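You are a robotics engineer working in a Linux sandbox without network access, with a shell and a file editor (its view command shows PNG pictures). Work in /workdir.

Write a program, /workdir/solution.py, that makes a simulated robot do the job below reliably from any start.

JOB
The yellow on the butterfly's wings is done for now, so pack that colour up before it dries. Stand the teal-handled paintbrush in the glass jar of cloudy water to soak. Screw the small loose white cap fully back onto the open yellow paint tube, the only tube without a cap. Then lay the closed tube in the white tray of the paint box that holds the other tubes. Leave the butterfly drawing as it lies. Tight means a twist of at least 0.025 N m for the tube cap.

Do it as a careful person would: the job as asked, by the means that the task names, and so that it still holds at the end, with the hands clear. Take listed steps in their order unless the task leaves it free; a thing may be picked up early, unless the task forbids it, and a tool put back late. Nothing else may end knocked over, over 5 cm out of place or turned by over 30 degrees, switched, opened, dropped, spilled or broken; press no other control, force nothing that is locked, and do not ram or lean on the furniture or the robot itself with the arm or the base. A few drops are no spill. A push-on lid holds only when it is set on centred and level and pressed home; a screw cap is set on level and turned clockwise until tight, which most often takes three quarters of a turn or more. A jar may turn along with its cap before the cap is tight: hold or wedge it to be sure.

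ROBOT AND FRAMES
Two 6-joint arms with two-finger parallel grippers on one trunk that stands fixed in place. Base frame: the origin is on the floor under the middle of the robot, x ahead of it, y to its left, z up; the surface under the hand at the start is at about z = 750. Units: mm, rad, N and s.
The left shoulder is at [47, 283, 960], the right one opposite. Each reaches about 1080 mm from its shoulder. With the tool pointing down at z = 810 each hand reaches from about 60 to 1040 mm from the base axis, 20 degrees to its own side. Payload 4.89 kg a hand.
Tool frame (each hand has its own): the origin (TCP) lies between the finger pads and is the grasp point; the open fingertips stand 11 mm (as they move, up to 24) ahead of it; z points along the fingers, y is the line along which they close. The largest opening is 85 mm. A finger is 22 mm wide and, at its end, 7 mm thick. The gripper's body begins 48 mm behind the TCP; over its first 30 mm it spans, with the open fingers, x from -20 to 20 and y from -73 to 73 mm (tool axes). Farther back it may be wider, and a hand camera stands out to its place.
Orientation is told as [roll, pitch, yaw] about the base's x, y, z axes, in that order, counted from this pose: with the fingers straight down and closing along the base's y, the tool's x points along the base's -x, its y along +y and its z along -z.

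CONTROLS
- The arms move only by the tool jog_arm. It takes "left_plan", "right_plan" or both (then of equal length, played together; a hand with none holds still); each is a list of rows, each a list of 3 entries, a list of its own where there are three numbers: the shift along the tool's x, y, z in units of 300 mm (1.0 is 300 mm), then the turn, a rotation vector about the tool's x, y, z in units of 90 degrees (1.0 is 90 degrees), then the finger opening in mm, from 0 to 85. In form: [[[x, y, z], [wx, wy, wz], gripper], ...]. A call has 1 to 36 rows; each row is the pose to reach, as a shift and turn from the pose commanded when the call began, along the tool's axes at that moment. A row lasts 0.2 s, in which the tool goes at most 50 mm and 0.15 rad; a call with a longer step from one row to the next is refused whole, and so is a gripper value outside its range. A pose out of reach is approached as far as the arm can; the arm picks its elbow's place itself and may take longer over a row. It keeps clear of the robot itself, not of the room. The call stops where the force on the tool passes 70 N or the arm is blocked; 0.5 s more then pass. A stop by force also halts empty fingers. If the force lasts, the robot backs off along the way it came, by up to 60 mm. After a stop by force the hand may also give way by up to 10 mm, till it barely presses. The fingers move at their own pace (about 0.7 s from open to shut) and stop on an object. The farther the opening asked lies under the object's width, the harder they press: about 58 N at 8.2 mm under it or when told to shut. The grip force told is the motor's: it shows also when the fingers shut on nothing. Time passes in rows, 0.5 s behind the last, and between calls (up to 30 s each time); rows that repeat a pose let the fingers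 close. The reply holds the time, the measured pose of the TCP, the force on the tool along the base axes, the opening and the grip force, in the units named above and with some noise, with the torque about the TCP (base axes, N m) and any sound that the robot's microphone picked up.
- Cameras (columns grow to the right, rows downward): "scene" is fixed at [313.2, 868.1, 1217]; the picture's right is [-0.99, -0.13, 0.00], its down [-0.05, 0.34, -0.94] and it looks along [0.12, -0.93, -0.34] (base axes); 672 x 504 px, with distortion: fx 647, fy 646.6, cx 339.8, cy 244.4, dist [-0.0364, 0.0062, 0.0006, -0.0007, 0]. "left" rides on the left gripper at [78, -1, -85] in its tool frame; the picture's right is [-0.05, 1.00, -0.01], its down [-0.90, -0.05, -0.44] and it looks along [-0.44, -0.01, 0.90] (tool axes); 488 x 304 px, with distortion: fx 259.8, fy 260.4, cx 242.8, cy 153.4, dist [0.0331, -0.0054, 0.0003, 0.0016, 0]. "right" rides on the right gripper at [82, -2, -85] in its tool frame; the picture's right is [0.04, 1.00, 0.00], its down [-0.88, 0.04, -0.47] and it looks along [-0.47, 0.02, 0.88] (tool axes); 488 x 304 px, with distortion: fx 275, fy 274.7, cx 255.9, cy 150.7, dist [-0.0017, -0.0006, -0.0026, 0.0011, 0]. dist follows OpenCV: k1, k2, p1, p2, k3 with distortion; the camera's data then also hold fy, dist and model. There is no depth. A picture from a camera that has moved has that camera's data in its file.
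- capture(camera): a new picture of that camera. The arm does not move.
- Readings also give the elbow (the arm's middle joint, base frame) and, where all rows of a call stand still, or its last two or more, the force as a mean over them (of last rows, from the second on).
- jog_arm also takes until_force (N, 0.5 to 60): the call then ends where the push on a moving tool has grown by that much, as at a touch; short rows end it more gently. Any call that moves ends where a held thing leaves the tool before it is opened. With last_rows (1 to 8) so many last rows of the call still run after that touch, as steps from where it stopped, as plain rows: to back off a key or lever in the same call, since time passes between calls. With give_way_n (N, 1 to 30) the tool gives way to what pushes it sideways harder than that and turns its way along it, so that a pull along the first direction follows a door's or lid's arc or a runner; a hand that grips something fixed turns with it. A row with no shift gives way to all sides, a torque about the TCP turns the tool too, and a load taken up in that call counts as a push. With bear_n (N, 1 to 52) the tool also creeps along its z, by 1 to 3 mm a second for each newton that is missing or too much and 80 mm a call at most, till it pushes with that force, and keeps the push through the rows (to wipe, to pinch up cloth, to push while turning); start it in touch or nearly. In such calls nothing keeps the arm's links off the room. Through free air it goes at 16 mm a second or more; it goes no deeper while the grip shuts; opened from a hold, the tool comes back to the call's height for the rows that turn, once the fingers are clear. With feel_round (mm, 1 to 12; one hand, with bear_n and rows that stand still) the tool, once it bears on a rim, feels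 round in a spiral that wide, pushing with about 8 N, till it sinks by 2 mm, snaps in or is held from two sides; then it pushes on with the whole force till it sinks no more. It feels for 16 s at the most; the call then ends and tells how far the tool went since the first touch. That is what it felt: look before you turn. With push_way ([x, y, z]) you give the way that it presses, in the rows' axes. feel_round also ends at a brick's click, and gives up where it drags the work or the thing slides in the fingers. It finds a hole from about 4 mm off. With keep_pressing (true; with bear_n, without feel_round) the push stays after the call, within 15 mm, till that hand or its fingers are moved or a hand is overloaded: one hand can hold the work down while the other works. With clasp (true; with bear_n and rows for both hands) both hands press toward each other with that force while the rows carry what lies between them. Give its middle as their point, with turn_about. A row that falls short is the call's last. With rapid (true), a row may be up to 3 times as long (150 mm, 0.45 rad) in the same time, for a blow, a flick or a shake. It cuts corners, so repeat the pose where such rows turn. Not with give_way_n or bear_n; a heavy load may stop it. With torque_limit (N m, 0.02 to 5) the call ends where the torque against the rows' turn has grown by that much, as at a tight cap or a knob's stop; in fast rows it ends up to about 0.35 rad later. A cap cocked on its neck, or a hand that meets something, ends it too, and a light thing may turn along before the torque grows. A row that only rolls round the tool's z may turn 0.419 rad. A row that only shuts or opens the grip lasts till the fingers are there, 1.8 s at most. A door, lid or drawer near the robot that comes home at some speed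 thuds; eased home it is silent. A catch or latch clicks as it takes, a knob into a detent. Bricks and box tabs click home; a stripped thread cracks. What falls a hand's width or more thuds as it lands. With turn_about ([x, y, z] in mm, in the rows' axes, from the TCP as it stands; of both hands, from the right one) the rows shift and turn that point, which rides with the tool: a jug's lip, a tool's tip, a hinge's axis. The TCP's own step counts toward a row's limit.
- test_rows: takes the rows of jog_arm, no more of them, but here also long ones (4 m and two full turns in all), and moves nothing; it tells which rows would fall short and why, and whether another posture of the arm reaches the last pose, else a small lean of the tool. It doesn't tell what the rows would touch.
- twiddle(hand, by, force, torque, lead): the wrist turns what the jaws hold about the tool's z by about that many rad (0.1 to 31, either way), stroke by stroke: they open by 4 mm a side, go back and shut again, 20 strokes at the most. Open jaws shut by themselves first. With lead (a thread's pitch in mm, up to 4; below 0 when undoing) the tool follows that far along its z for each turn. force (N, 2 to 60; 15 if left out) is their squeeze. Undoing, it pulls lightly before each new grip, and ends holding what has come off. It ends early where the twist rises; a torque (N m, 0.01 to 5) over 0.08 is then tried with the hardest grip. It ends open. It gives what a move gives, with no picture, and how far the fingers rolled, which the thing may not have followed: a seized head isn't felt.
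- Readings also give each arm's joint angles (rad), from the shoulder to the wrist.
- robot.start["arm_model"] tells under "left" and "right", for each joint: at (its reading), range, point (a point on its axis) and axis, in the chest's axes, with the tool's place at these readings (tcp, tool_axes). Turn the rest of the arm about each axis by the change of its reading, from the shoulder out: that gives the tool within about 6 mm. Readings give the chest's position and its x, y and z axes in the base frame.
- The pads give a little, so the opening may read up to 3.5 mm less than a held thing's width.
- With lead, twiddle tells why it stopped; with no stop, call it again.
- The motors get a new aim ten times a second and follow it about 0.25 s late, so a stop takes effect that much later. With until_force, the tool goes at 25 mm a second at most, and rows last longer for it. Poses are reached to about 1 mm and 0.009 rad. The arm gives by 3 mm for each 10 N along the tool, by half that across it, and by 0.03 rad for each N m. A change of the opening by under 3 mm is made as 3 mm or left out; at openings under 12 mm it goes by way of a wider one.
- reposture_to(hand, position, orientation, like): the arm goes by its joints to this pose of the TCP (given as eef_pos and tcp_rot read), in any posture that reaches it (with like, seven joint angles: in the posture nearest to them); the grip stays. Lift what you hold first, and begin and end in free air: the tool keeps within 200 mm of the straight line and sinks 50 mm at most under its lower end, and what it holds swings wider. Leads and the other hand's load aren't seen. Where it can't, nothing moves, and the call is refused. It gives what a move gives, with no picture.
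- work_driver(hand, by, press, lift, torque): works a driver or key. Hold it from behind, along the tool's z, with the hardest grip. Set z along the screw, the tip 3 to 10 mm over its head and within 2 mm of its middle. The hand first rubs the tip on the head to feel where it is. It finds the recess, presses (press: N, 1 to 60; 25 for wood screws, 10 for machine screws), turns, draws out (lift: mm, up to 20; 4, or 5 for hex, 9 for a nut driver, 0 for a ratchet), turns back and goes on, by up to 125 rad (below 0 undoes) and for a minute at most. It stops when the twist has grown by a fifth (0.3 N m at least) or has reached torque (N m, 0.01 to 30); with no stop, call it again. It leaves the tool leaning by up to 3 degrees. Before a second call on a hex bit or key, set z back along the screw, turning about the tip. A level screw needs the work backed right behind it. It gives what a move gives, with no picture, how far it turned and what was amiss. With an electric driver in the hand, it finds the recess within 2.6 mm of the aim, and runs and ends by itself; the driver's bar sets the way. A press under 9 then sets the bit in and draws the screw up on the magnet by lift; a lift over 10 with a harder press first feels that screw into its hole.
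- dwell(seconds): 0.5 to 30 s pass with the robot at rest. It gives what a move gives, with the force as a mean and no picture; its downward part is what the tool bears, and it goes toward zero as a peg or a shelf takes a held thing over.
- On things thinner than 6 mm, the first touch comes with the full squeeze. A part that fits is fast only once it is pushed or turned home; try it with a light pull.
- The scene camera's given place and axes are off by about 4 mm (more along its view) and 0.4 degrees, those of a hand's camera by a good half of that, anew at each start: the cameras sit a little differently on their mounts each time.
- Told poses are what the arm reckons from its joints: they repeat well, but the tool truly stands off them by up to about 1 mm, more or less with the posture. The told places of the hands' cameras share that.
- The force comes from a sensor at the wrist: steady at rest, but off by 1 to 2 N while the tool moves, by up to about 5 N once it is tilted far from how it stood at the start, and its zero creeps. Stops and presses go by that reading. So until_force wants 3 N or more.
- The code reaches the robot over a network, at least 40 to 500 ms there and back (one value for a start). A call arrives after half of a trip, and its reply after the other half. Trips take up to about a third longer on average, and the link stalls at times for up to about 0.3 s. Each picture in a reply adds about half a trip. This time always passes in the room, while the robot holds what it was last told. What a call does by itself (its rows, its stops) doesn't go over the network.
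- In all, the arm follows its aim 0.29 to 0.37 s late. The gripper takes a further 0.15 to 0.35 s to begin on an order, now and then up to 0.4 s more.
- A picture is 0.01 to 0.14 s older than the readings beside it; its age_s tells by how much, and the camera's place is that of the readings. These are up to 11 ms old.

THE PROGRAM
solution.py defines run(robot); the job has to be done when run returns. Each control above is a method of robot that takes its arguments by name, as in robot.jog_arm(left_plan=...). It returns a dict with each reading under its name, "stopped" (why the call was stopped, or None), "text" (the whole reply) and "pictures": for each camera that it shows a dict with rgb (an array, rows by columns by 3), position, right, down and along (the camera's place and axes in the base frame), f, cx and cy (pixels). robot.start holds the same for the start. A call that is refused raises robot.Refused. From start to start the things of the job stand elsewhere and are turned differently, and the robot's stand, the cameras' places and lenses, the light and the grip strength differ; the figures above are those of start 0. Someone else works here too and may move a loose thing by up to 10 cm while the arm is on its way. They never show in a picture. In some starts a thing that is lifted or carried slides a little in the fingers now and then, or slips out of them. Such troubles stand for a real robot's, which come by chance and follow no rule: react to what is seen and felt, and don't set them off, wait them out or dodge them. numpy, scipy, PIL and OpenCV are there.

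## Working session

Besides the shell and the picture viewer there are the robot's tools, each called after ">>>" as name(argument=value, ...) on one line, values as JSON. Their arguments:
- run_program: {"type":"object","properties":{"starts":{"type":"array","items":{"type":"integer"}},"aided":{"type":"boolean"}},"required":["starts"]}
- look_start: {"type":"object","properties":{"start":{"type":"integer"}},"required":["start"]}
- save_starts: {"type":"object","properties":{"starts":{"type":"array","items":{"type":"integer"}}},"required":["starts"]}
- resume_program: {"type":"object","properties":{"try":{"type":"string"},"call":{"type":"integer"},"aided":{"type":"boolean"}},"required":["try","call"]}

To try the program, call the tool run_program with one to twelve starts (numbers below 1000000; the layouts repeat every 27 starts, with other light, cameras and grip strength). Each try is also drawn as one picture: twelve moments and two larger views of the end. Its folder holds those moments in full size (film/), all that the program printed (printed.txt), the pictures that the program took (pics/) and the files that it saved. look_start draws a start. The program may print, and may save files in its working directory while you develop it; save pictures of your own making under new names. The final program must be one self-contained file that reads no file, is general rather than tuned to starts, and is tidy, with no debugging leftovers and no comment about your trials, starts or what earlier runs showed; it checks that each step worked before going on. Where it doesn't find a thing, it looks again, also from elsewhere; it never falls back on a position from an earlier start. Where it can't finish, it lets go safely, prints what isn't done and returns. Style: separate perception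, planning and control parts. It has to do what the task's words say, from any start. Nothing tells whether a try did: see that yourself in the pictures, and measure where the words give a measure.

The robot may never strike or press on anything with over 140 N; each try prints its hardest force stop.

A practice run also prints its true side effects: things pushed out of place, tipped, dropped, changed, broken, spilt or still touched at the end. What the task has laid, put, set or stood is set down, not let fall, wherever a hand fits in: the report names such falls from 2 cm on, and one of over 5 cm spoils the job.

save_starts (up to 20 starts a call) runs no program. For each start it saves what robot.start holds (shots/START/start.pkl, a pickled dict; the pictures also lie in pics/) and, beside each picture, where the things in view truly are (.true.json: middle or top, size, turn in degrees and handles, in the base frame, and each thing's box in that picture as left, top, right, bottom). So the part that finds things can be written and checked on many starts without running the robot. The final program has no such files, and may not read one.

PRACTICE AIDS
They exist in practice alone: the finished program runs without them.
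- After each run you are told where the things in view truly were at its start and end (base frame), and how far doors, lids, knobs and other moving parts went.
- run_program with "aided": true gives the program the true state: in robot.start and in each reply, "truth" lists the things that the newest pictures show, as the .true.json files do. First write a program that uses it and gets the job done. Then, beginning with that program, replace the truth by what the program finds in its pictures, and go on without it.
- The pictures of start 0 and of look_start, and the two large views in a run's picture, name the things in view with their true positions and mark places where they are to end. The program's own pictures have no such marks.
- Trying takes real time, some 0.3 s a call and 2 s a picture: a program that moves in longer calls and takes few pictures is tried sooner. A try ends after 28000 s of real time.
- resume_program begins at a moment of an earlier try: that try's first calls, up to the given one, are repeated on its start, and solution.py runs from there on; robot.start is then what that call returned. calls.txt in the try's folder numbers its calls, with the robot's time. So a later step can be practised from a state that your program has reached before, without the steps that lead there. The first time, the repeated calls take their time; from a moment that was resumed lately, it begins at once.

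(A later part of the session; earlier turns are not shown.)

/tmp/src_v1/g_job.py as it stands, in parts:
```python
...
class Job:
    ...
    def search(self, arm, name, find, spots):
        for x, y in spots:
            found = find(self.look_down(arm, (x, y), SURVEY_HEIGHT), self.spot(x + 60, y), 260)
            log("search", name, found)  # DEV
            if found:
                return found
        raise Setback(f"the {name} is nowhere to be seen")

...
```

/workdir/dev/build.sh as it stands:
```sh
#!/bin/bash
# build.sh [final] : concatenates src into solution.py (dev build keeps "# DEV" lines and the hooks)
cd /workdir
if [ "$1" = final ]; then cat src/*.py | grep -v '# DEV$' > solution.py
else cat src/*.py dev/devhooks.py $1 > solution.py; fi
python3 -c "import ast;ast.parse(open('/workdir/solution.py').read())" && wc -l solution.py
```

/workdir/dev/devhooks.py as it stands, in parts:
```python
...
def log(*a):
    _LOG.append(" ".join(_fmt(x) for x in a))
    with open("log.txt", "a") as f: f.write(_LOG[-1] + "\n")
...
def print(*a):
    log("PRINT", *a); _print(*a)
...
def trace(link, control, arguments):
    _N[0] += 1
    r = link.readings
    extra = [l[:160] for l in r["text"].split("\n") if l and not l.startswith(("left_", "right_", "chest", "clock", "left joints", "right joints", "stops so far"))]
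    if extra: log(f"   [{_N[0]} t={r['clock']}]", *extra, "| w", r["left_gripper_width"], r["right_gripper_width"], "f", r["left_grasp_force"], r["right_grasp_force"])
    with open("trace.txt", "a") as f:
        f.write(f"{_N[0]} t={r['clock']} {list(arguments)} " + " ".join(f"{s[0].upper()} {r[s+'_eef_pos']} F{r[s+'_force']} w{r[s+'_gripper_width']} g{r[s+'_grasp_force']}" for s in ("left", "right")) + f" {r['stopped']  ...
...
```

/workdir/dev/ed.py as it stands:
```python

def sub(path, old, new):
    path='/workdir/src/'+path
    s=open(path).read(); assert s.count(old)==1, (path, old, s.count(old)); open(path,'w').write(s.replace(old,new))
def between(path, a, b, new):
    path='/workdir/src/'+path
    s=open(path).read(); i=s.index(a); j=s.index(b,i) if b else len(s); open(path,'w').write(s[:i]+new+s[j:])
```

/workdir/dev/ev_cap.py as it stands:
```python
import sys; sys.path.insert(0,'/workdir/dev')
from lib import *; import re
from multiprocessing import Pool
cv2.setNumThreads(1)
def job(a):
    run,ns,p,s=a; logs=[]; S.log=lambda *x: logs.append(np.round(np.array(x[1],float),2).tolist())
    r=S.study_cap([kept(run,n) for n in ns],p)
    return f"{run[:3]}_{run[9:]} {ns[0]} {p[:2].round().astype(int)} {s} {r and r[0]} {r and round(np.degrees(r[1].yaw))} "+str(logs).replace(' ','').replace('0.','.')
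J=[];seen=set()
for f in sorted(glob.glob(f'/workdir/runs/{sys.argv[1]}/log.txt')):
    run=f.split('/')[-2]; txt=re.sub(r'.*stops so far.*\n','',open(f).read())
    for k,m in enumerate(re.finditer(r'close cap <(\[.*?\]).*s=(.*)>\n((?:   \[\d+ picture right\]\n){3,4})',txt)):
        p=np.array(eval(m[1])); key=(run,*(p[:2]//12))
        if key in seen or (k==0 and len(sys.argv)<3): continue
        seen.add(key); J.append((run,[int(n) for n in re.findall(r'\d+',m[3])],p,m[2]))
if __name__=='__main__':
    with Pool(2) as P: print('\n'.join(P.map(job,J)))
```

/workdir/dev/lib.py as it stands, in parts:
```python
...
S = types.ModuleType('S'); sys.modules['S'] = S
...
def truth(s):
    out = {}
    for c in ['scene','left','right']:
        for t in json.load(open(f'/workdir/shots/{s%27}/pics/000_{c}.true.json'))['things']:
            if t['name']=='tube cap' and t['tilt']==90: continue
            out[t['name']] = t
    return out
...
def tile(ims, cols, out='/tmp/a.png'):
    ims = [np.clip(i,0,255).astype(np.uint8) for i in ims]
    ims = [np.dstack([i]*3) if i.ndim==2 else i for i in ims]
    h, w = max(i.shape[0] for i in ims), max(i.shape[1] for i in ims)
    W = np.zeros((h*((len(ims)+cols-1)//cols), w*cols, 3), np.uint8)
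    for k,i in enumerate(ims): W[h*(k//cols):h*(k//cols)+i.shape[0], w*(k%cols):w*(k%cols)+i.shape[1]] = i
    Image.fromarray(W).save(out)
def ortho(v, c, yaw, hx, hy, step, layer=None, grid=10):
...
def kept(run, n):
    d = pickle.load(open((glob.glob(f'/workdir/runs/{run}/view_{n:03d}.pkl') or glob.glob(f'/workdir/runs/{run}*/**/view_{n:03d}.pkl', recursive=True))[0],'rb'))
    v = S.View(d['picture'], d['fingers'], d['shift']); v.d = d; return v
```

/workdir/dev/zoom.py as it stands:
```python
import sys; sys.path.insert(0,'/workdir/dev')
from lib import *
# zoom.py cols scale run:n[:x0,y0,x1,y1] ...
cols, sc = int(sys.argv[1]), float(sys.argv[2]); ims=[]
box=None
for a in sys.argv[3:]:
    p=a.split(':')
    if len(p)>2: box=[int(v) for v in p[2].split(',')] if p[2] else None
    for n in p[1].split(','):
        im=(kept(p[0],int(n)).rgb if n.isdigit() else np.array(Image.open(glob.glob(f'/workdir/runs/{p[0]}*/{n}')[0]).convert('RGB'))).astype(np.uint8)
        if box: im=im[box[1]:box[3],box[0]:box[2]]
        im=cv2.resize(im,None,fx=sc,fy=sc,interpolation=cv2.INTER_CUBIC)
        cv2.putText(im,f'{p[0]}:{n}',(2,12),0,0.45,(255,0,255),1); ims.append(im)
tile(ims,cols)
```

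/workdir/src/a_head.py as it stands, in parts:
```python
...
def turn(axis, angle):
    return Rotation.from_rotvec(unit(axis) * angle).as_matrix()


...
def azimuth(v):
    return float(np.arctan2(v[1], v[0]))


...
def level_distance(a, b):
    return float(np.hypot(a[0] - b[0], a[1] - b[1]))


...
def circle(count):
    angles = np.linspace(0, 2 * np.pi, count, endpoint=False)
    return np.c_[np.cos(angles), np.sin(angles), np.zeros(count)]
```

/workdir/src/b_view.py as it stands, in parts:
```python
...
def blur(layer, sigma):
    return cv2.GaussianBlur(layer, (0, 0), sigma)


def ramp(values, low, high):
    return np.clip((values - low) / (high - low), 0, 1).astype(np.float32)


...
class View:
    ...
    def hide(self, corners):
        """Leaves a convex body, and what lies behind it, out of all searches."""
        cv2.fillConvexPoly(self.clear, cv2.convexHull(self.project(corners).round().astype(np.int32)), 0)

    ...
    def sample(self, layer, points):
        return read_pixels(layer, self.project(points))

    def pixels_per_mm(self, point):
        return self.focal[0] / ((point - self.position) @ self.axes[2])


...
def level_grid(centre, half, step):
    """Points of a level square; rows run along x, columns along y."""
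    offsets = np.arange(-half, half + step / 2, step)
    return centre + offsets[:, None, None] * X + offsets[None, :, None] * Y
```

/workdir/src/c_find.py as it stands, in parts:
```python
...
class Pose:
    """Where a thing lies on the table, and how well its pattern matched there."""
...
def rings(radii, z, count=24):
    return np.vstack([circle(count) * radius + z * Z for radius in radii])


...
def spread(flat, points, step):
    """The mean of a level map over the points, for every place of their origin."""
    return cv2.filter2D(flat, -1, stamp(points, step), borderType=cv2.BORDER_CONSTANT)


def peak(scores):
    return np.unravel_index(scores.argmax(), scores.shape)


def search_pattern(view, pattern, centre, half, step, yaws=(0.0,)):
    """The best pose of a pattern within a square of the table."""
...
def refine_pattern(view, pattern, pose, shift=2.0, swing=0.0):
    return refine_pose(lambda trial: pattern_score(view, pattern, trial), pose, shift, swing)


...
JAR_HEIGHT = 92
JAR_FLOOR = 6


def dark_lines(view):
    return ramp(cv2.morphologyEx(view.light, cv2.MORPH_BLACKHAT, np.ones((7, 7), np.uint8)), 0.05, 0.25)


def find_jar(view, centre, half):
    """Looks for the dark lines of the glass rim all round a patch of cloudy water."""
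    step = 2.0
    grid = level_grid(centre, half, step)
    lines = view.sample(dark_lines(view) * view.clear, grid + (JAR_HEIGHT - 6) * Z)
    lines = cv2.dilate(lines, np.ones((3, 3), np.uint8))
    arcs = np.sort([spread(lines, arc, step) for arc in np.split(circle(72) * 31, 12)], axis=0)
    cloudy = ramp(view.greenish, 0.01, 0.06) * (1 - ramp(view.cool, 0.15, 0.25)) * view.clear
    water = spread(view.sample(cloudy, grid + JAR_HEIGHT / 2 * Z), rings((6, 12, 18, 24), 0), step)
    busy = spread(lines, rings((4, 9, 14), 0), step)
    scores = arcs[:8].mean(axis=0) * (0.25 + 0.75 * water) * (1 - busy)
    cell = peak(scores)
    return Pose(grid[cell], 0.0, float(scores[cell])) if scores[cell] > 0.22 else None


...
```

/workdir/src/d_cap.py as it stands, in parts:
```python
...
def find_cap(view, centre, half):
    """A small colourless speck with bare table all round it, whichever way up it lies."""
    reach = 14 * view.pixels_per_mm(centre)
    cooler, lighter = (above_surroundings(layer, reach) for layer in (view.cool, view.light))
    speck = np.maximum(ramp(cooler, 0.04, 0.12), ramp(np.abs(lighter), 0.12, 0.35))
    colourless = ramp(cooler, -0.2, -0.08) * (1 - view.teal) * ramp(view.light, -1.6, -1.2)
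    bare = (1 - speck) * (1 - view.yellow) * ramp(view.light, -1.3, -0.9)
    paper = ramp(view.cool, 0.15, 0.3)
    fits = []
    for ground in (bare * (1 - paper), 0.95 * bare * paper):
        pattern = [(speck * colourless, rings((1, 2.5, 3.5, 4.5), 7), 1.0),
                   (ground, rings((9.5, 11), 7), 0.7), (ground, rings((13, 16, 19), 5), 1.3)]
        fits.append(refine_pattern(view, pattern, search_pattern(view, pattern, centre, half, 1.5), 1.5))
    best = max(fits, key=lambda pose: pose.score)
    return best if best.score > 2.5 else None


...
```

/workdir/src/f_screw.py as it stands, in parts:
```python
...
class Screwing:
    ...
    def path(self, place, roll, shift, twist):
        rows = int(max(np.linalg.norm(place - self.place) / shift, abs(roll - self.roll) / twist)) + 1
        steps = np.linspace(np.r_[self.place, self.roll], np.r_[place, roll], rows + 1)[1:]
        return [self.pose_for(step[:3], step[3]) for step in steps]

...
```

```bash
cd /workdir && grep -E "^(cap |INJECT|PRINT|handed|broad|ring|lying fit)" runs/030_start9/log.txt | cut -c1-150 | tr '\n' ';'; echo; echo; grep -E "^(cap |INJECT|PRINT|handed|broad|ring|lying fit|specks|close cap)" runs/030_start13/log.txt | head -40 | cut -c1-150| tr '\n' ';'; echo; echo; sed -n '/^slot </,$p' runs/030_start1/log.txt | grep -v -E "picture|as much as" | head -42 | cut -c1-150; echo; sed -n '1,/brush in jar/p' runs/030_start12/log.txt | grep -v picture | cut -c1-200
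```

```text
ring [0.3, 0.31, 0.4, 0.3];broad 0.31;cap upright <[470.9, -99.6, 741.5] 0.0d s=0.00>;INJECT drop cap pick_up [469.1, -99.8, 787.7];PRINT Setback: the cap is not in the fingers.;ring [0.29, 0.3, 0.35, 0.31];broad 0.32;cap upright <[473.0, -96.0, 741.6] 0.0d s=0.00>;INJECT drop cap hold_up [453.9, -79.8, 890.6];PRINT Setback: the cap is not in the fingers.;ring [0.1, 0.14, 0.28, 0.13];lying fit [np.float64(0.64), np.float64(0.85), np.float64(0.9), np.float64(0.64)];INJECT flip;cap lying <[437.2, -206.0, 741.5] 525.0d s=0.00>;handed 10.90 19.70 [-0.8, 1.2, 0.2];ring [0.59, 0.82, 0.77, 0.61];broad 0.96;cap inverted <[438.0, -205.2, 741.2] 0.0d s=0.00>;ring [0.07, 0.28, 0.19, 0.1];lying fit [np.float64(0.67), np.float64(0.6), np.float64(0.77), np.float64(0.78)];cap lying <[439.9, -193.6, 741.4] 270.0d s=0.00>;handed 9.40 26.20 [-0.2, 0.7, 0.2];ring [0.28, 0.44, 0.35, 0.37];broad 0.35;cap upright <[441.3, -193.2, 741.3] 0.0d s=0.00>;INJECT drop tube lay_in_slot [851.9, -234.1, 812.8];PRINT Setback: the tube came to lie outside its slot.;

close cap <[461.6, -195.6, 754.7] 0.0d s=2.93>;specks [np.float64(2.95), np.float64(2.86), np.float64(2.91), np.float64(2.87)];ring [0.28, 0.39, 0.34, 0.37];broad 0.28;cap upright <[462.7, -196.2, 754.7] 0.0d s=0.00>;INJECT drop cap hold_up [455.0, -128.8, 875.8];PRINT Setback: the cap is not in the fingers.;close cap None;close cap None;close cap None;close cap None;close cap None;close cap None;close cap None;close cap None;PRINT Setback: the cap is nowhere to be seen.;close cap None;close cap <[802.7, 10.5, 755.6] 0.0d s=2.53>;specks [np.float64(2.58), np.float64(2.66), np.float64(2.65), np.float64(2.66)];cap None;close cap None;close cap None;close cap None;close cap None;close cap None;close cap None;close cap None;PRINT Setback: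 the cap is nowhere to be seen.;close cap None;close cap <[800.7, 10.2, 755.4] 0.0d s=2.53>;specks [np.float64(2.57), np.float64(2.66), np.float64(2.67), np.float64(2.64)];cap None;close cap None;close cap None;close cap None;close cap None;close cap None;close cap None;PRINT Setback: the cap is nowhere to be seen.;close cap None;

slot <[930.7, -168.2, 741.8] 4.9d s=0.00>
tube fit 1.20 1.08 0 1.54 1.00
again tube <[465.2, 18.2, 741.8] 185.5d s=1.08>
touch True 741.83 741.83
  squeeze 15.20 16.00 3.90
  squeeze 14.75 16.00 6.60
grip tube 14.75 16.00 6.60 [0.0, -0.3, -0.4]
INJECT drop tube lay_in_slot [836.6, -138.0, 812.7]
  harder 11.45 11.20 0.30
tray again <[895.2, -239.4, 741.8] 4.9d s=0.98> [-0.18, 0.08, 0.0]
laid tube <[871.3, -132.2, 741.8] 34.9d s=0.81>
in slot 55.90 40.83 0.50
touch True 757.23 741.83
  harder 8.20 8.10 0.30
grip tube 8.20 8.10 0.30 [-0.4, -0.5, -0.5]
  harder 4.90 4.00 0.00
tray again <[895.2, -239.6, 741.8] 4.9d s=0.98> [-0.12, -0.1, 0.0]
laid tube <[871.2, -131.1, 741.8] 35.1d s=0.80>
in slot 55.93 42.19 0.50
touch True 753.62 741.83
  harder 8.20 7.50 0.10
grip tube 8.20 7.50 0.10 [-0.2, -0.5, 0.0]
  harder 4.90 4.80 0.20
tray again <[895.3, -239.6, 741.8] 4.9d s=0.98> [-0.07, -0.11, 0.0]
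laid tube <[870.7, -132.0, 741.8] 28.7d s=0.78>
in slot 56.56 41.32 0.40
touch True 758.73 741.83
  harder 8.20 7.20 0.30
grip tube 8.20 7.20 0.30 [-0.2, -0.2, -0.2]
  harder 4.90 4.00 0.10
PRINT Setback: the tube came to lie outside its slot.
tube fit 0.85 0.43 0 0.52 0.89
survey tube <[713.9, -183.7, 741.8] 176.2d s=0.43>
tube fit 0.82 0.46 0 1.55 0.46
close tube None
tube fit 0.85 0.48 30 0.53 0.15
survey tube <[690.8, -183.4, 741.8] 17.8d s=0.48>
close tube None
tube fit 0.87 0.32 0 0.55 1.00
survey tube None
survey tube None
survey tube None

key 12
survey jar <[398.0, 232.0, 750.0] 0.0d s=0.85>
close jar <[396.0, 232.0, 750.0] 0.0d s=0.85>
survey brush <[543.8, 239.5, 750.0] 90.4d s=0.44>
close brush <[540.9, 240.9, 750.0] 90.0d s=0.68>
again brush <[541.6, 245.1, 750.0] 89.9d s=1.17>
   [13 t=24.8] stopped in row 6 (left hand): the force on the tool changed by as much as was asked; the commanded pose now lies on the row's line, as far along as the tool got | w 24.40 85.10 f 0.10 0
touch True 760.05 750.00
grip brush 2.80 6.30 31.60 [-0.1, 0.5, 0.0]
jar <[404.0, 228.0, 760.1] 0.0d s=0.95>
jar stayed 0.98
inserted [0.21, -0.01, 0.82] 6.30 32.00
brush in jar 1.00 [0.0, 0.0, 6.0] [-15.56, 15.56, 92.0]
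```

```bash
cd /workdir && cat dev/moved.py; python3 - <<'EOF'
import re,numpy as np
for l in open('/workdir/runs/030_start12/trace.txt'):
    m=re.match(r'(\d+) t=(\S+) (\[.*?\]) L (\[.*?\]) F(\[.*?\]) w(\S+) g(\S+) R (\[.*?\]) F(\[.*?\])',l)
    if not m: continue
    F=np.array(eval(m[5])); G=np.array(eval(m[9]))
    if int(m[1])<32 : print(m[1],m[2],m[3],m[4],m[5],m[6])
EOF
```

```text
import sys; sys.path.insert(0,'/workdir/dev')
from lib import *; import re
names={'brush':'teal paintbrush','tube':'lemon yellow paint tube','cap':'tube cap','jar':'water jar'}
for d in sorted(glob.glob(f'/workdir/runs/{sys.argv[1]}')):
    try: t=truth(int(d.split('start')[1]))
    except Exception: continue
    txt=open(d+'/log.txt').read().split('put down')[0]; out=[]
    for k,n in names.items():
        ps=[np.array(eval(m)) for m in re.findall(r'(?:close |again |^)'+k+r' <(\[.*?\])',txt,re.M)]
        if n in t and ps: out.append(f"{k} {[int(np.hypot(*(p-t[n]['centre'])[:2])) for p in (ps[0],ps[-1])]}")
    print(d.split('/')[-1],*out)
1 2.2 ['left_plan'] [359.8, 270.0, 1059.7] [0.2, 0.1, 0.1] 85.1
3 4.9 ['left_plan'] [397.7, 231.6, 1009.9] [0.0, -0.3, 0.2] 85.1
5 7.6 ['left_plan'] [359.2, 269.7, 1059.7] [0.0, -0.3, 0.1] 85.1
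7 11.0 ['left_plan'] [543.7, 239.4, 949.9] [-0.1, 0.1, 0.0] 85.1
9 16.1 ['left_plan'] [541.2, 260.6, 865.1] [-0.1, 0.0, -0.1] 50.3
11 18.8 ['left_plan'] [541.5, 264.6, 865.3] [-0.3, -0.1, 0.2] 24.4
12 22.8 ['left_plan', 'until_force'] [541.7, 264.7, 790.3] [-0.3, 0.3, 0.5] 24.4
13 24.8 ['left_plan', 'until_force'] [541.6, 264.5, 783.5] [0.1, 0.1, 1.4] 24.4
14 26.2 ['left_plan'] [542.1, 265.1, 783.5] [-0.1, -0.4, 0.8] 24.4
15 27.6 ['left_plan'] [541.2, 265.6, 784.8] [-0.2, -0.1, -0.3] 24.4
16 29.1 ['left_plan'] [541.5, 264.5, 783.7] [-0.2, 0.6, 0.0] 24.4
17 30.5 ['left_plan'] [541.8, 265.2, 784.3] [0.1, 0.3, 0.0] 24.4
18 32.3 ['left_plan'] [541.8, 265.2, 784.3] [0.0, 0.1, -0.1] 6.3
19 34.7 ['left_plan'] [541.8, 265.2, 784.3] [-0.1, 0.5, 0.0] 6.3
20 36.5 ['left_plan'] [541.7, 265.3, 804.2] [0.2, 0.1, -0.7] 6.3
21 38.9 ['left_plan'] [461.6, 256.4, 930.5] [-0.1, 0.4, -0.5] 6.3
24 43.4 ['left_plan'] [391.8, 260.9, 986.4] [2.7, -2.0, -2.2] 6.3
26 49.3 ['left_plan', 'until_force'] [399.5, 240.5, 887.6] [1.8, -1.7, 0.0] 6.3
28 51.3 ['left_plan'] [399.5, 240.6, 887.5] [2.1, -2.0, -1.8] 12.9
29 53.1 ['left_plan'] [399.5, 240.6, 887.6] [2.1, -2.2, -1.5] 40.0
30 54.9 ['left_plan'] [418.2, 190.3, 913.6] [2.1, -1.8, -2.4] 40.0
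31 60.5 ['left_plan'] [404.7, 167.2, 1070.5] [-0.1, 0.4, -0.2] 85.1
```

View /workdir/runs/030_start12/film.png

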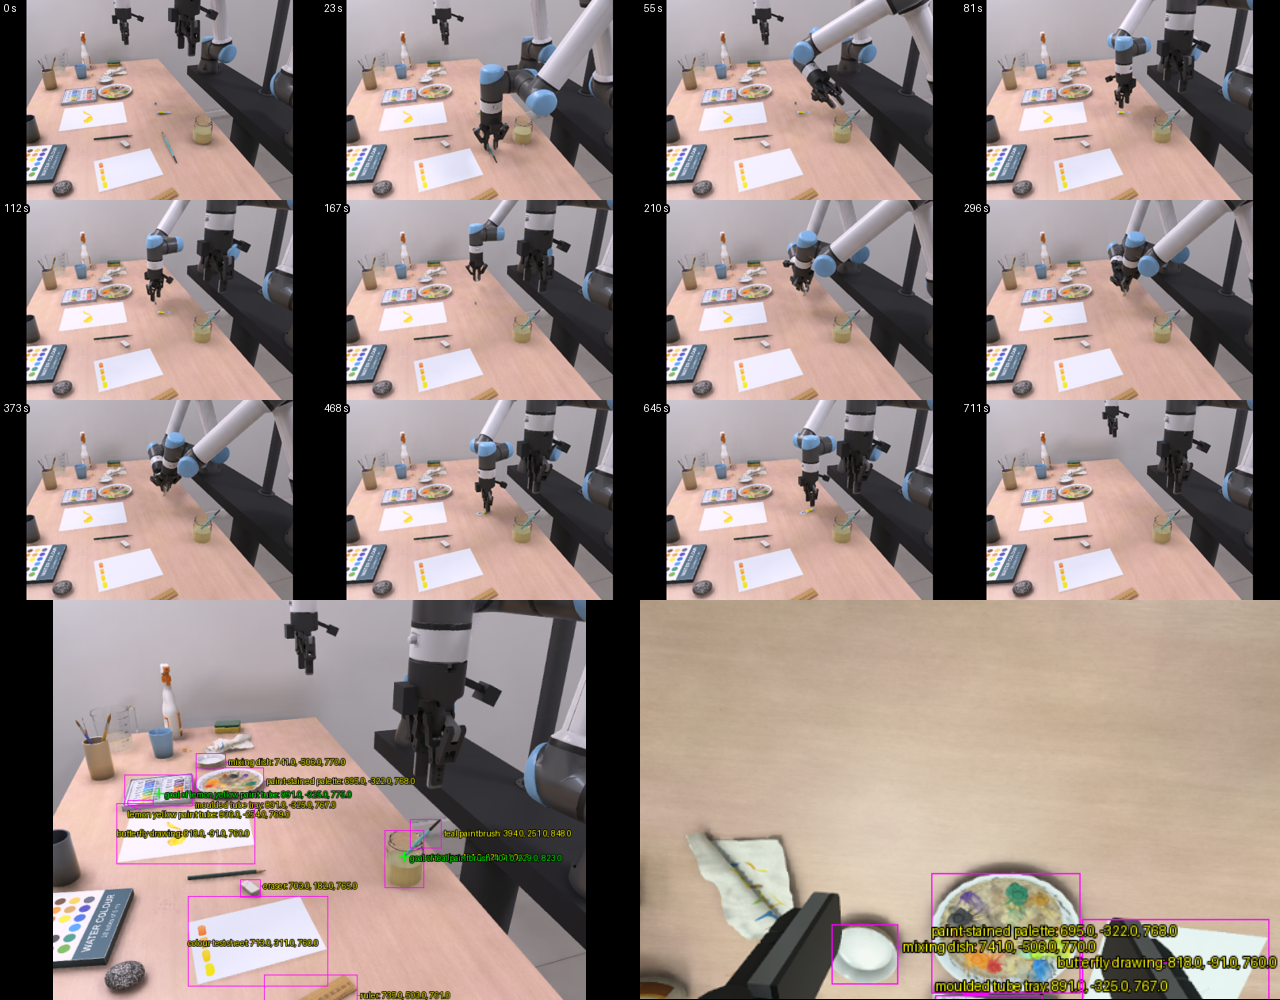

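```bash
cd /workdir && python3 - <<'EOF'
import sys; sys.path.insert(0,'/workdir/dev')
from lib import *; import re
R=[];seen=set()
for d in sorted(glob.glob('/workdir/runs/0[23]*')):
    s=int(d.split('start')[1])
    if s in seen: continue
    try: t=truth(s)['water jar']; txt=open(d+'/log.txt').read()
    except Exception as e: continue
    m=re.search(r'^jar <(\[.*?\])',txt,re.M); c=re.search(r'^close jar <(\[.*?\])',txt,re.M)
    if not m: continue
    seen.add(s)
    p=np.array(eval(m[1])); yaw=S.azimuth(p-[520,-100,0])
    e=(p-t['centre'])@S.turn(S.Z,yaw); R.append(e[:2]); print(s,e[:2],end='; ')
print(); print(np.mean(R,0),np.std(R,0), t)
EOF
python3 dev/zoom.py 2 1 030_start13:$(ls runs/030_start13/view_* | sed -n '24p;25p' | sed -E 's/.*view_0*([0-9]+).pkl/\1/' | paste -sd,):0,0,488,304
```

```text
2 [-3.54 -4.06]; 4 [-3.58 -2.68]; 5 [-6.12 -5.88]; 7 [-4.72 -3.43]; 1 [ 0.48 -2.18]; 10 [-3.06 -3.26]; 11 [-6.66 -0.84]; 12 [-6.05 -2.1 ]; 13 [-6.92 -1.46]; 3 [-5.21 -3.72]; 8 [-2.21 -2.26]; 9 [-1.9   0.61]; 14 [ 0.27 -2.22]; 15 [-3.84 -1.8 ]; 16 [-3.82 -3.8 ]; 27 [-10.31  -1.62]; 29 [-4.78 -1.48]; 31 [-0.8  -6.27]; 32 [-1.93  2.07]; 33 [-4.89 -1.03]; 34 [-6.56 -2.63]; 42 [1.28 0.59]; 0 [ 6.62 14.04]; 6 [-5.72 -2.87]; 
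[-3.5 -1.6] [3.38 3.74] {'name': 'water jar', 'centre': [293.0, 386.0, 792.0], 'size': [74.0, 74.0, 92.0], 'yaw': 1.0, 'tilt': 0, 'foot_top_z': [746.0, 838.0]}
```

```bash
cd /workdir && cat > /tmp/j.py <<'EOF'
import sys; sys.path.insert(0,'/workdir/dev')
from lib import *; import re
V=[];seen=set()
for d in sorted(glob.glob('/workdir/runs/0[23]*')):
    s=int(d.split('start')[1])
    if s in seen or d.endswith('027_start0'): continue
    try: t=truth(s)['water jar']; txt=open(d+'/log.txt').read()
    except Exception as e: continue
    m=re.search(r'\[(\d+) picture left\]\njar <(\[.*?\])',txt,re.M)
    if not m: continue
    seen.add(s); p=np.array(eval(m[2]))
    V.append((s,kept(d.split('/')[-1],int(m[1])),p,np.r_[t['centre'][:2],p[2]]))
def fj(view,centre,H,R,dil=3):
    step=1.0 if dil<3 else 2.0
    grid=S.level_grid(centre,60,step)
    lines=view.sample(S.dark_lines(view)*view.clear,grid+H*S.Z)
    lines=cv2.dilate(lines,np.ones((3,3),np.uint8))
    arcs=np.sort([S.spread(lines,a,step) for a in np.split(S.circle(72)*R,12)],axis=0)
    sc=arcs[:8].mean(0); c=S.peak(sc); return grid[c],sc[c]
if __name__=='__main__':
  for dil in (3,1):
   for H in (92,86,80):
    for R in (27,29,31,33,35):
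        E=[];Sc=[]
        for s,v,p,t in V:
            q,sc=fj(v,p,H,R,dil); E.append(((q-t)@S.turn(S.Z,S.azimuth(p-[520,-100,0])))[:2]); Sc.append(sc)
        print(dil,H,R,np.median(E,0),np.std(E,0),np.abs(E).max(0),round(np.mean(Sc),2))
  ims=[]
  for s,v,p,t in V[:12]:
    im=ortho(v,t+92*S.Z,0,60,60,0.4,grid=0)
    cv2.circle(im,(150,150),int(31/0.4),(255,0,0),1); ims.append(im)
  tile(ims,4)
EOF
python3 /tmp/j.py
```

```text
3 92 27 [-7.41 -6.72] [2.1  1.93] [10.85  9.95] 0.9
3 92 29 [-7.26 -5.79] [2.1  2.06] [10.85 10.82] 0.96
3 92 31 [-4.06 -3.77] [3.42 2.49] [13.1   9.76] 0.97
3 92 33 [-3.71 -2.13] [2.17 1.82] [6.66 6.27] 0.97
3 92 35 [-4.02 -3.13] [2.25 2.57] [8.49 9.95] 0.91
3 86 27 [-4.04 -3.75] [2.24 2.21] [6.35 9.88] 0.79
3 86 29 [-4.9  -4.46] [2.34 1.91] [8.6  7.88] 0.94
3 86 31 [-4.35 -2.41] [2.86 2.04] [10.58  6.27] 0.96
3 86 33 [-1.39 -0.47] [3.13 2.18] [10.85  5.59] 0.98
3 86 35 [-0.47  0.04] [2.5  2.37] [7.8  6.72] 0.97
3 80 27 [-0.41 -0.49] [2.3  2.65] [8.74 9.63] 0.65
3 80 29 [-1.62 -1.82] [2.41 2.14] [6.72 7.14] 0.88
3 80 31 [-2.23 -1.88] [2.15 1.91] [6.35 6.27] 0.96
3 80 33 [ 0.14 -0.06] [3.75 2.83] [10.49  7.88] 0.96
3 80 35 [1.64 2.34] [2.48 2.53] [9.28 5.54] 0.99
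1 92 27 [-6.15 -5.19] [1.9  2.18] [ 9.59 11.28] 0.76
1 92 29 [-7.72 -6.55] [1.64 1.58] [10.99 11.28] 0.95
1 92 31 [-6.29 -6.76] [4.31 3.24] [14.23 10.78] 0.95
1 92 33 [-3.45 -2.77] [2.45 2.53] [9.77 9.2 ] 0.97
1 92 35 [-6.99 -7.19] [2.52 2.51] [10.   10.82] 0.69
1 86 27 [-3.01 -2.74] [1.8  2.62] [ 8.46 11.85] 0.58
1 86 29 [-4.88 -4.75] [2.57 2.29] [9.59 9.01] 0.91
1 86 31 [-3.91 -3.37] [2.47 1.71] [8.6 6.9] 0.93
1 86 33 [-1.66 -0.96] [3.59 2.66] [11.84  7.24] 0.96
1 86 35 [-0.47  0.  ] [2.32 2.79] [6.86 9.45] 0.91
1 80 27 [-2.18  1.12] [4.9 4.5] [11.12 10.38] 0.43
1 80 29 [-1.27 -0.42] [2.39 2.3 ] [7.33 7.18] 0.78
1 80 31 [-2.2  -1.97] [2.09 2.15] [7.34 7.18] 0.95
1 80 33 [-0.02  0.34] [4.01 2.97] [6.89 7.88] 0.92
1 80 35 [2.03 2.23] [2.7  2.78] [10.62  8.96] 0.97
```

View /tmp/a.png

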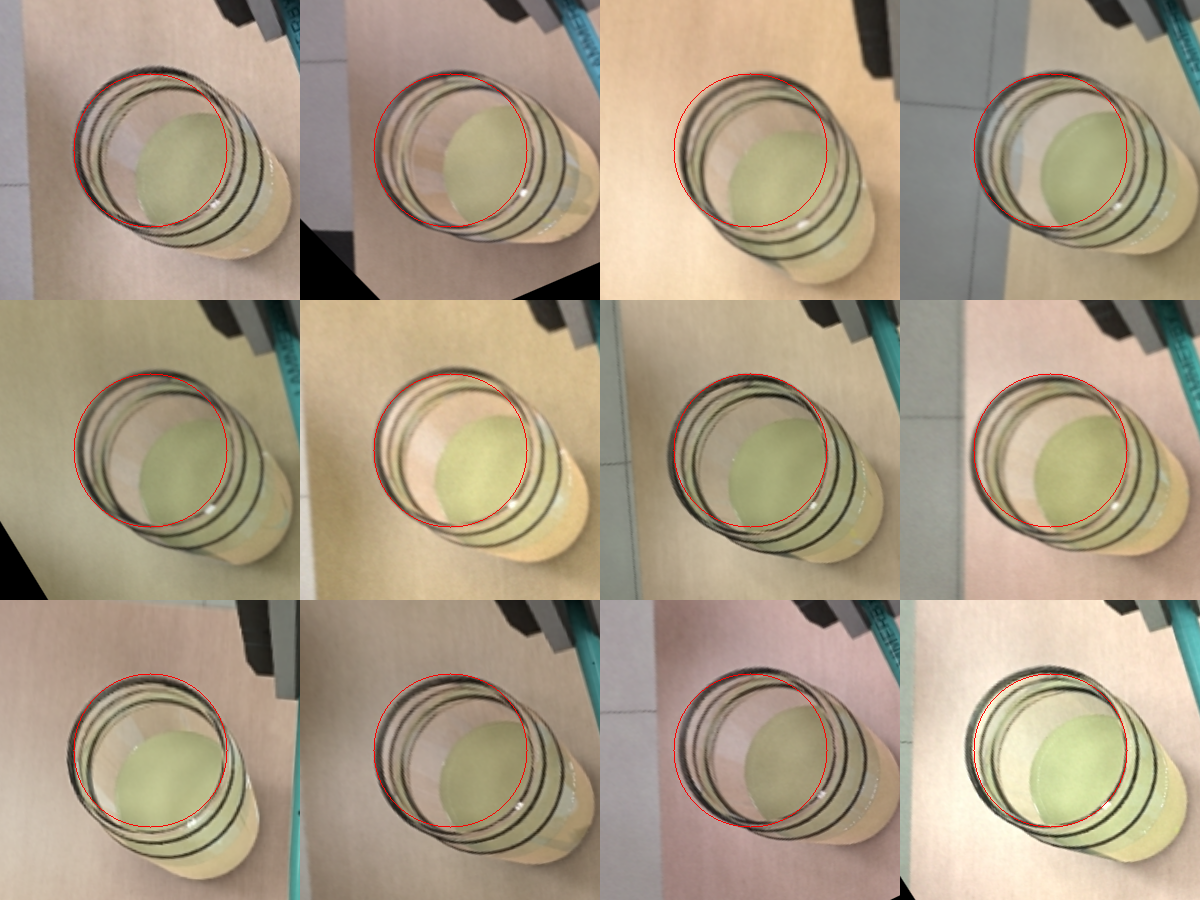

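```bash
cd /workdir && cat > /tmp/j2.py <<'EOF'
exec(open('/tmp/j.py').read().split("if __name__")[0])
L={s:S.blur(S.dark_lines(v),0.7) for s,v,p,t in V}
for rs in ([(32,91),(33,83),(33,75)],[(32,91),(33,84),(33,76)],[(32,90),(33,82),(33,73)],[(32,91),(33,82),(33,72)],[(32,91),(32,82),(32,73)],[(33,90),(33,82),(33,74)]):
    E=[];Sc=[]
    for s,v,p,t in V:
        pat=[(L[s],S.rings([r],z,72),1.0) for r,z in rs]
        q=S.refine_pattern(v,pat,S.search_pattern(v,pat,p,60,1.0),1.0)
        E.append(((q.point-t)@S.turn(S.Z,S.azimuth(p-[520,-100,0])))[:2]); Sc.append(q.score)
    print(rs,np.median(E,0),np.std(E,0),np.abs(E).max(0),round(np.mean(Sc),2),round(np.min(Sc),2))
EOF
python3 /tmp/j2.py
```

```text
[(32, 91), (33, 83), (33, 75)] [-1.49 -0.7 ] [2.08 2.14] [6.19 7.56] 1.8 1.51
[(32, 91), (33, 84), (33, 76)] [-1.8  -1.16] [2.02 2.16] [5.97 7.71] 1.75 1.49
[(32, 90), (33, 82), (33, 73)] [-0.72 -0.1 ] [2.18 2.01] [7.41 5.74] 1.81 1.51
[(32, 91), (33, 82), (33, 72)] [-1.01 -0.34] [2.22 2.29] [7.67 7.76] 1.73 1.45
[(32, 91), (32, 82), (32, 73)] [-0.49 -0.18] [2.17 2.12] [7.5  6.21] 1.61 1.41
[(33, 90), (33, 82), (33, 74)] [-1.03 -0.81] [2.12 2.11] [6.58 6.94] 1.72 1.46
```

```bash
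cd /workdir && cat > /tmp/e.py <<'EOF'
import sys; sys.path.insert(0,'/workdir/dev')
from ed import *
sub('c_find.py','''    cell = peak(scores)
    return Pose(grid[cell], 0.0, float(scores[cell])) if scores[cell] > 0.22 else None
''','''    if scores.max() < 0.22:
        return None
    neck = [(blur(dark_lines(view), 0.7), rings([radius], height, 72), 1.0) for radius, height in JAR_RIDGES]
    return refine_pattern(view, neck, search_pattern(view, neck, grid[peak(scores)], 48, 1.0), 1.0)
''')
sub('c_find.py','''JAR_FLOOR = 6
''','''JAR_FLOOR = 6
# The lip, the thread and the shoulder as (radius, height).
JAR_RIDGES = [(32, 90), (33, 82), (33, 73)]
''')
EOF
python3 /tmp/e.py; cat > /tmp/c.py <<'EOF'
import sys; sys.path.insert(0,'/workdir/dev')
from lib import *; import re
run='030_start13'; p=np.array([662,-259,754.7]); ims=[]
txt=open(f'/workdir/runs/{run}/log.txt').read().split('INJECT')[1].split('nowhere')[0]
for n in re.findall(r'\[(\d+) picture right',txt):
    v=kept(run,int(n))
    if v.sample(v.clear,p[None])[0]>0.9:
        f=S.find_cap(v,p,30)
        print(n,v.position.round(),round(v.pixels_per_mm(p),2),f and (f.point.round(),round(f.score,2))); ims.append(ortho(v,p+5*S.Z,0,50,50,0.4,grid=0))
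tile(ims[:12],4)
EOF
python3 /tmp/c.py
```

```text
123 [ 254. -216. 1147.] 0.44 (array([ 657., -259.,  755.]), np.float64(2.72))
127 [ 524.  -96. 1146.] 0.55 None
137 [ 525.  123. 1146.] 0.56 (array([ 660., -249.,  755.]), np.float64(2.53))
143 [ 444. -216. 1146.] 0.51 None
149 [ 397.  -85. 1147.] 0.5 None
```

View /tmp/a.png

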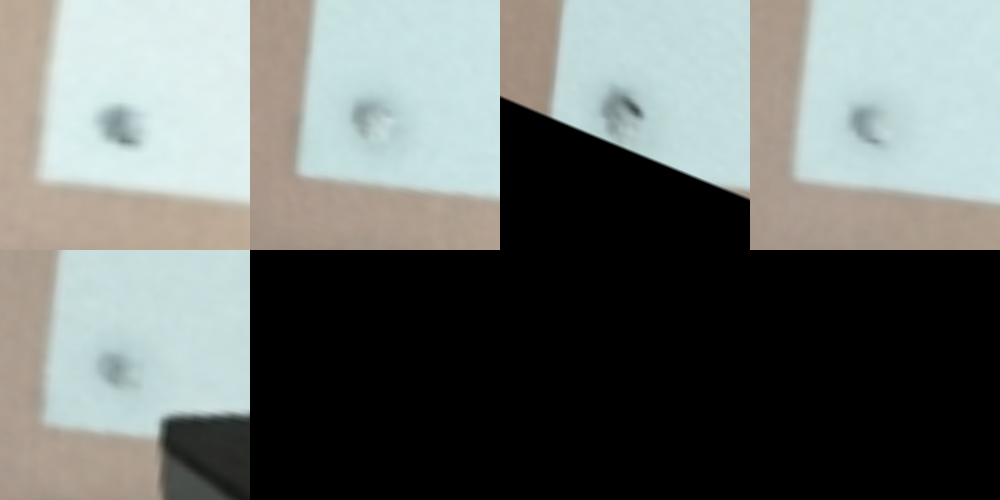

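```bash
cd /workdir && cat > /tmp/e.py <<'EOF'
import sys; sys.path.insert(0,'/workdir/dev')
from ed import *
sub('d_cap.py','''    for ground in (bare * (1 - paper), 0.95 * bare * paper):
        pattern = [(speck * colourless, rings((1, 2.5, 3.5, 4.5), 7), 1.0),
''','''    for ground, mark in ((bare * (1 - paper), speck), (0.95 * bare * paper, ramp(np.abs(lighter), 0.03, 0.12))):
        pattern = [(mark * colourless, rings((1, 2.5, 3.5, 4.5), 7), 1.0),
''')
EOF
python3 /tmp/e.py; python3 /tmp/c.py; python3 dev/ev_cap.py '0[23][90]*' | grep -v upright | cut -c1-150
```

```text
123 [ 254. -216. 1147.] 0.44 (array([ 658., -259.,  755.]), np.float64(2.83))
127 [ 524.  -96. 1146.] 0.55 (array([ 657., -253.,  755.]), np.float64(2.82))
137 [ 525.  123. 1146.] 0.56 (array([ 659., -252.,  755.]), np.float64(2.83))
143 [ 444. -216. 1146.] 0.51 (array([ 656., -259.,  755.]), np.float64(2.8))
149 [ 397.  -85. 1147.] 0.5 (array([ 657., -257.,  755.]), np.float64(2.84))
020_2 118 [ 530 -125] 2.89 lying 165 [[2.93,2.89,2.87,2.91],[.07,.12,.05,.13],[.75,.61,.93,.71]]
029_12 268 [405 -25] 2.89 lying 225 [[2.97,2.83,2.91,2.91],[.06,.1,.24,.1],[.63,1.07,.47,.82]]
029_13 129 [801  10] 2.53 None None [[2.58,2.67,2.67,2.65]]
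029_13 141 [ 484 -321] 2.90 lying 308 [[2.91,2.79,2.88,2.76],[.05,.18,.18,.09],[.64,.54,.77,.55]]
029_3 130 [644  54] 2.71 lying 210 [[2.69,2.61,2.74,2.67],[.08,.14,.19,.13],[.7,.64,.4,.79]]
029_9 125 [ 458 -107] 2.91 lying 225 [[2.97,2.82,2.93,2.9],[.08,.1,.19,.08],[.66,.98,.4,.71]]
029_9 147 [ 659 -363] 2.53 None None [[2.6,2.69,2.51]]
029_9 263 [ 659 -312] 2.59 None None [[2.63,2.64,2.63,2.59]]
029_9 313 [ 457 -108] 2.93 lying 218 [[2.98,2.85,2.96,2.97],[.07,.15,.2,.06],[.72,1.01,.41,.76]]
029_9 345 [612 154] 2.52 None None [[2.52]]
029_9 355 [ 661 -313] 2.65 None None [[2.62,2.66,2.65,2.62]]
029_9 391 [789 113] 2.58 None None [[2.61,2.65,2.73,2.61]]
029_9 448 [ 660 -312] 2.57 None None [[2.63,2.64,2.63,2.58]]
029_9 519 [ 660 -312] 2.58 None None [[2.62,2.64,2.63,2.59]]
030_13 195 [803  10] 2.53 None None [[2.58,2.66,2.65,2.66]]
030_13 538 [805  10] 2.52 None None [[2.57,2.67,2.66,2.65]]
030_9 198 [ 436 -206] 2.90 lying 352 [[2.92,2.87,2.89,2.84],[.1,.14,.27,.13],[.63,.89,.87,.64]]
030_9 268 [ 437 -192] 2.96 lying 270 [[2.92,2.87,2.92,2.88],[.07,.28,.19,.1],[.67,.6,.77,.78]]
```

```bash
cd /workdir && cat > /tmp/c2.py <<'EOF'
import sys; sys.path.insert(0,'/workdir/dev')
from lib import *; import re
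seen=set()
for d in sorted(glob.glob('/workdir/runs/0[23]*'),reverse=True):
    s=int(d.split('start')[1]); run=d.split('/')[-1]
    if s in seen: continue
    try: txt=open(d+'/log.txt').read()
    except Exception: continue
    m=re.search(r'\[(\d+) picture right\]\nsurvey cap <(\[.*?\])',txt)
    if not m: continue
    seen.add(s); v=kept(run,int(m[1])); p=np.array(eval(m[2])); out=[]
    t=np.array(truth(s)['tube cap']['centre']) if 'tube cap' in truth(s) else p
    for k in range(3):
        f=S.find_cap(v,np.r_[480,-60,p[2]],260)
        if not f: break
        out.append(f"{'TRUE' if S.level_distance(f.point,t)<12 else f.point[:2].round()} {f.score:.2f}"); v.hide(f.point+S.rings([15],5))
    print(s,*out)
EOF
python3 /tmp/c2.py
```

```text
9 TRUE 2.97
13 TRUE 2.97 [682.  32.] 2.68 [722.  24.] 2.53
12 TRUE 2.96
1 TRUE 2.97 [495.  22.] 2.57 [642. 181.] 2.58
3 TRUE 2.97 [513.  66.] 2.52
6 TRUE 2.99 [485. -37.] 2.54
4 TRUE 2.98
2 TRUE 2.97 [485.  -2.] 2.54
0 TRUE 2.98 [700.  49.] 2.69 [520. -76.] 2.57
42 TRUE 2.97 [524.   0.] 2.57
34 TRUE 2.96 [489. -34.] 2.52
33 TRUE 2.95 [486. -39.] 2.54
32 TRUE 2.97 [701.  51.] 2.67 [521. -72.] 2.53
31 TRUE 2.95
29 TRUE 2.99 [485.  -6.] 2.52
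27 TRUE 2.97 [698.  46.] 2.66 [521. -79.] 2.51
11 TRUE 2.98
16 TRUE 2.96 [675.  72.] 2.69 [493. -44.] 2.59
15 TRUE 2.97 [522.   1.] 2.51
14 TRUE 2.98 [457. -21.] 2.55
8 TRUE 2.96
10 TRUE 2.96 [492.  31.] 2.55
7 TRUE 2.98 [487. -35.] 2.56
5 TRUE 2.96 [696.  52.] 2.66 [521. -70.] 2.56
```

```bash
cd /workdir && dev/build.sh final && (python3 -m pyflakes solution.py || true); (python3 -m pycodestyle --max-line-length=120 solution.py || true) 2>&1 | head -30; awk 'length>120{print FILENAME":"FNR": "length}' solution.py; python3 - <<'EOF'
import ast,re
s=open('/workdir/solution.py').read(); t=ast.parse(s)
names=set()
for n in ast.walk(t):
    if isinstance(n,(ast.FunctionDef,ast.ClassDef)): names.add(n.name)
for n in t.body:
    if isinstance(n,ast.Assign):
        for x in ast.walk(n.targets[0]):
            if isinstance(x,ast.Name): names.add(x.id)
print([n for n in names if len(re.findall(r'\b'+n+r'\b',s))<2])
for f in ast.walk(t):
    if isinstance(f,ast.FunctionDef):
        st={x.id for x in ast.walk(f) if isinstance(x,ast.Name) and isinstance(x.ctx,ast.Store)}|{a.arg for a in f.args.args}
        ld={x.id for x in ast.walk(f) if isinstance(x,ast.Name) and isinstance(x.ctx,ast.Load)}
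        u=st-ld-{'_','self'}
        if u: print(f.name,u)
        if f.end_lineno-f.lineno>28: print('long',f.name,f.end_lineno-f.lineno)
print(re.findall(r'\n\n\n\n.*',s))
L=s.split('\n')
for i,l in enumerate(L):
    if re.match(r'(def|class|@)',l) and i>2 and not L[i-1].startswith('@') and not (L[i-1]=='' and (L[i-2]=='' or L[i-2].startswith('#'))): print('blank',i,l)
EOF
```

```text
1681 solution.py
python3.13: No module named pycodestyle
solution.py:362: 122
solution.py:392: 123
solution.py:480: 124
solution.py:510: 122
solution.py:674: 122
solution.py:771: 121
solution.py:1365: 127
[]
topple_cap {'position'}
[]
python3.13: No module named pyflakes
```

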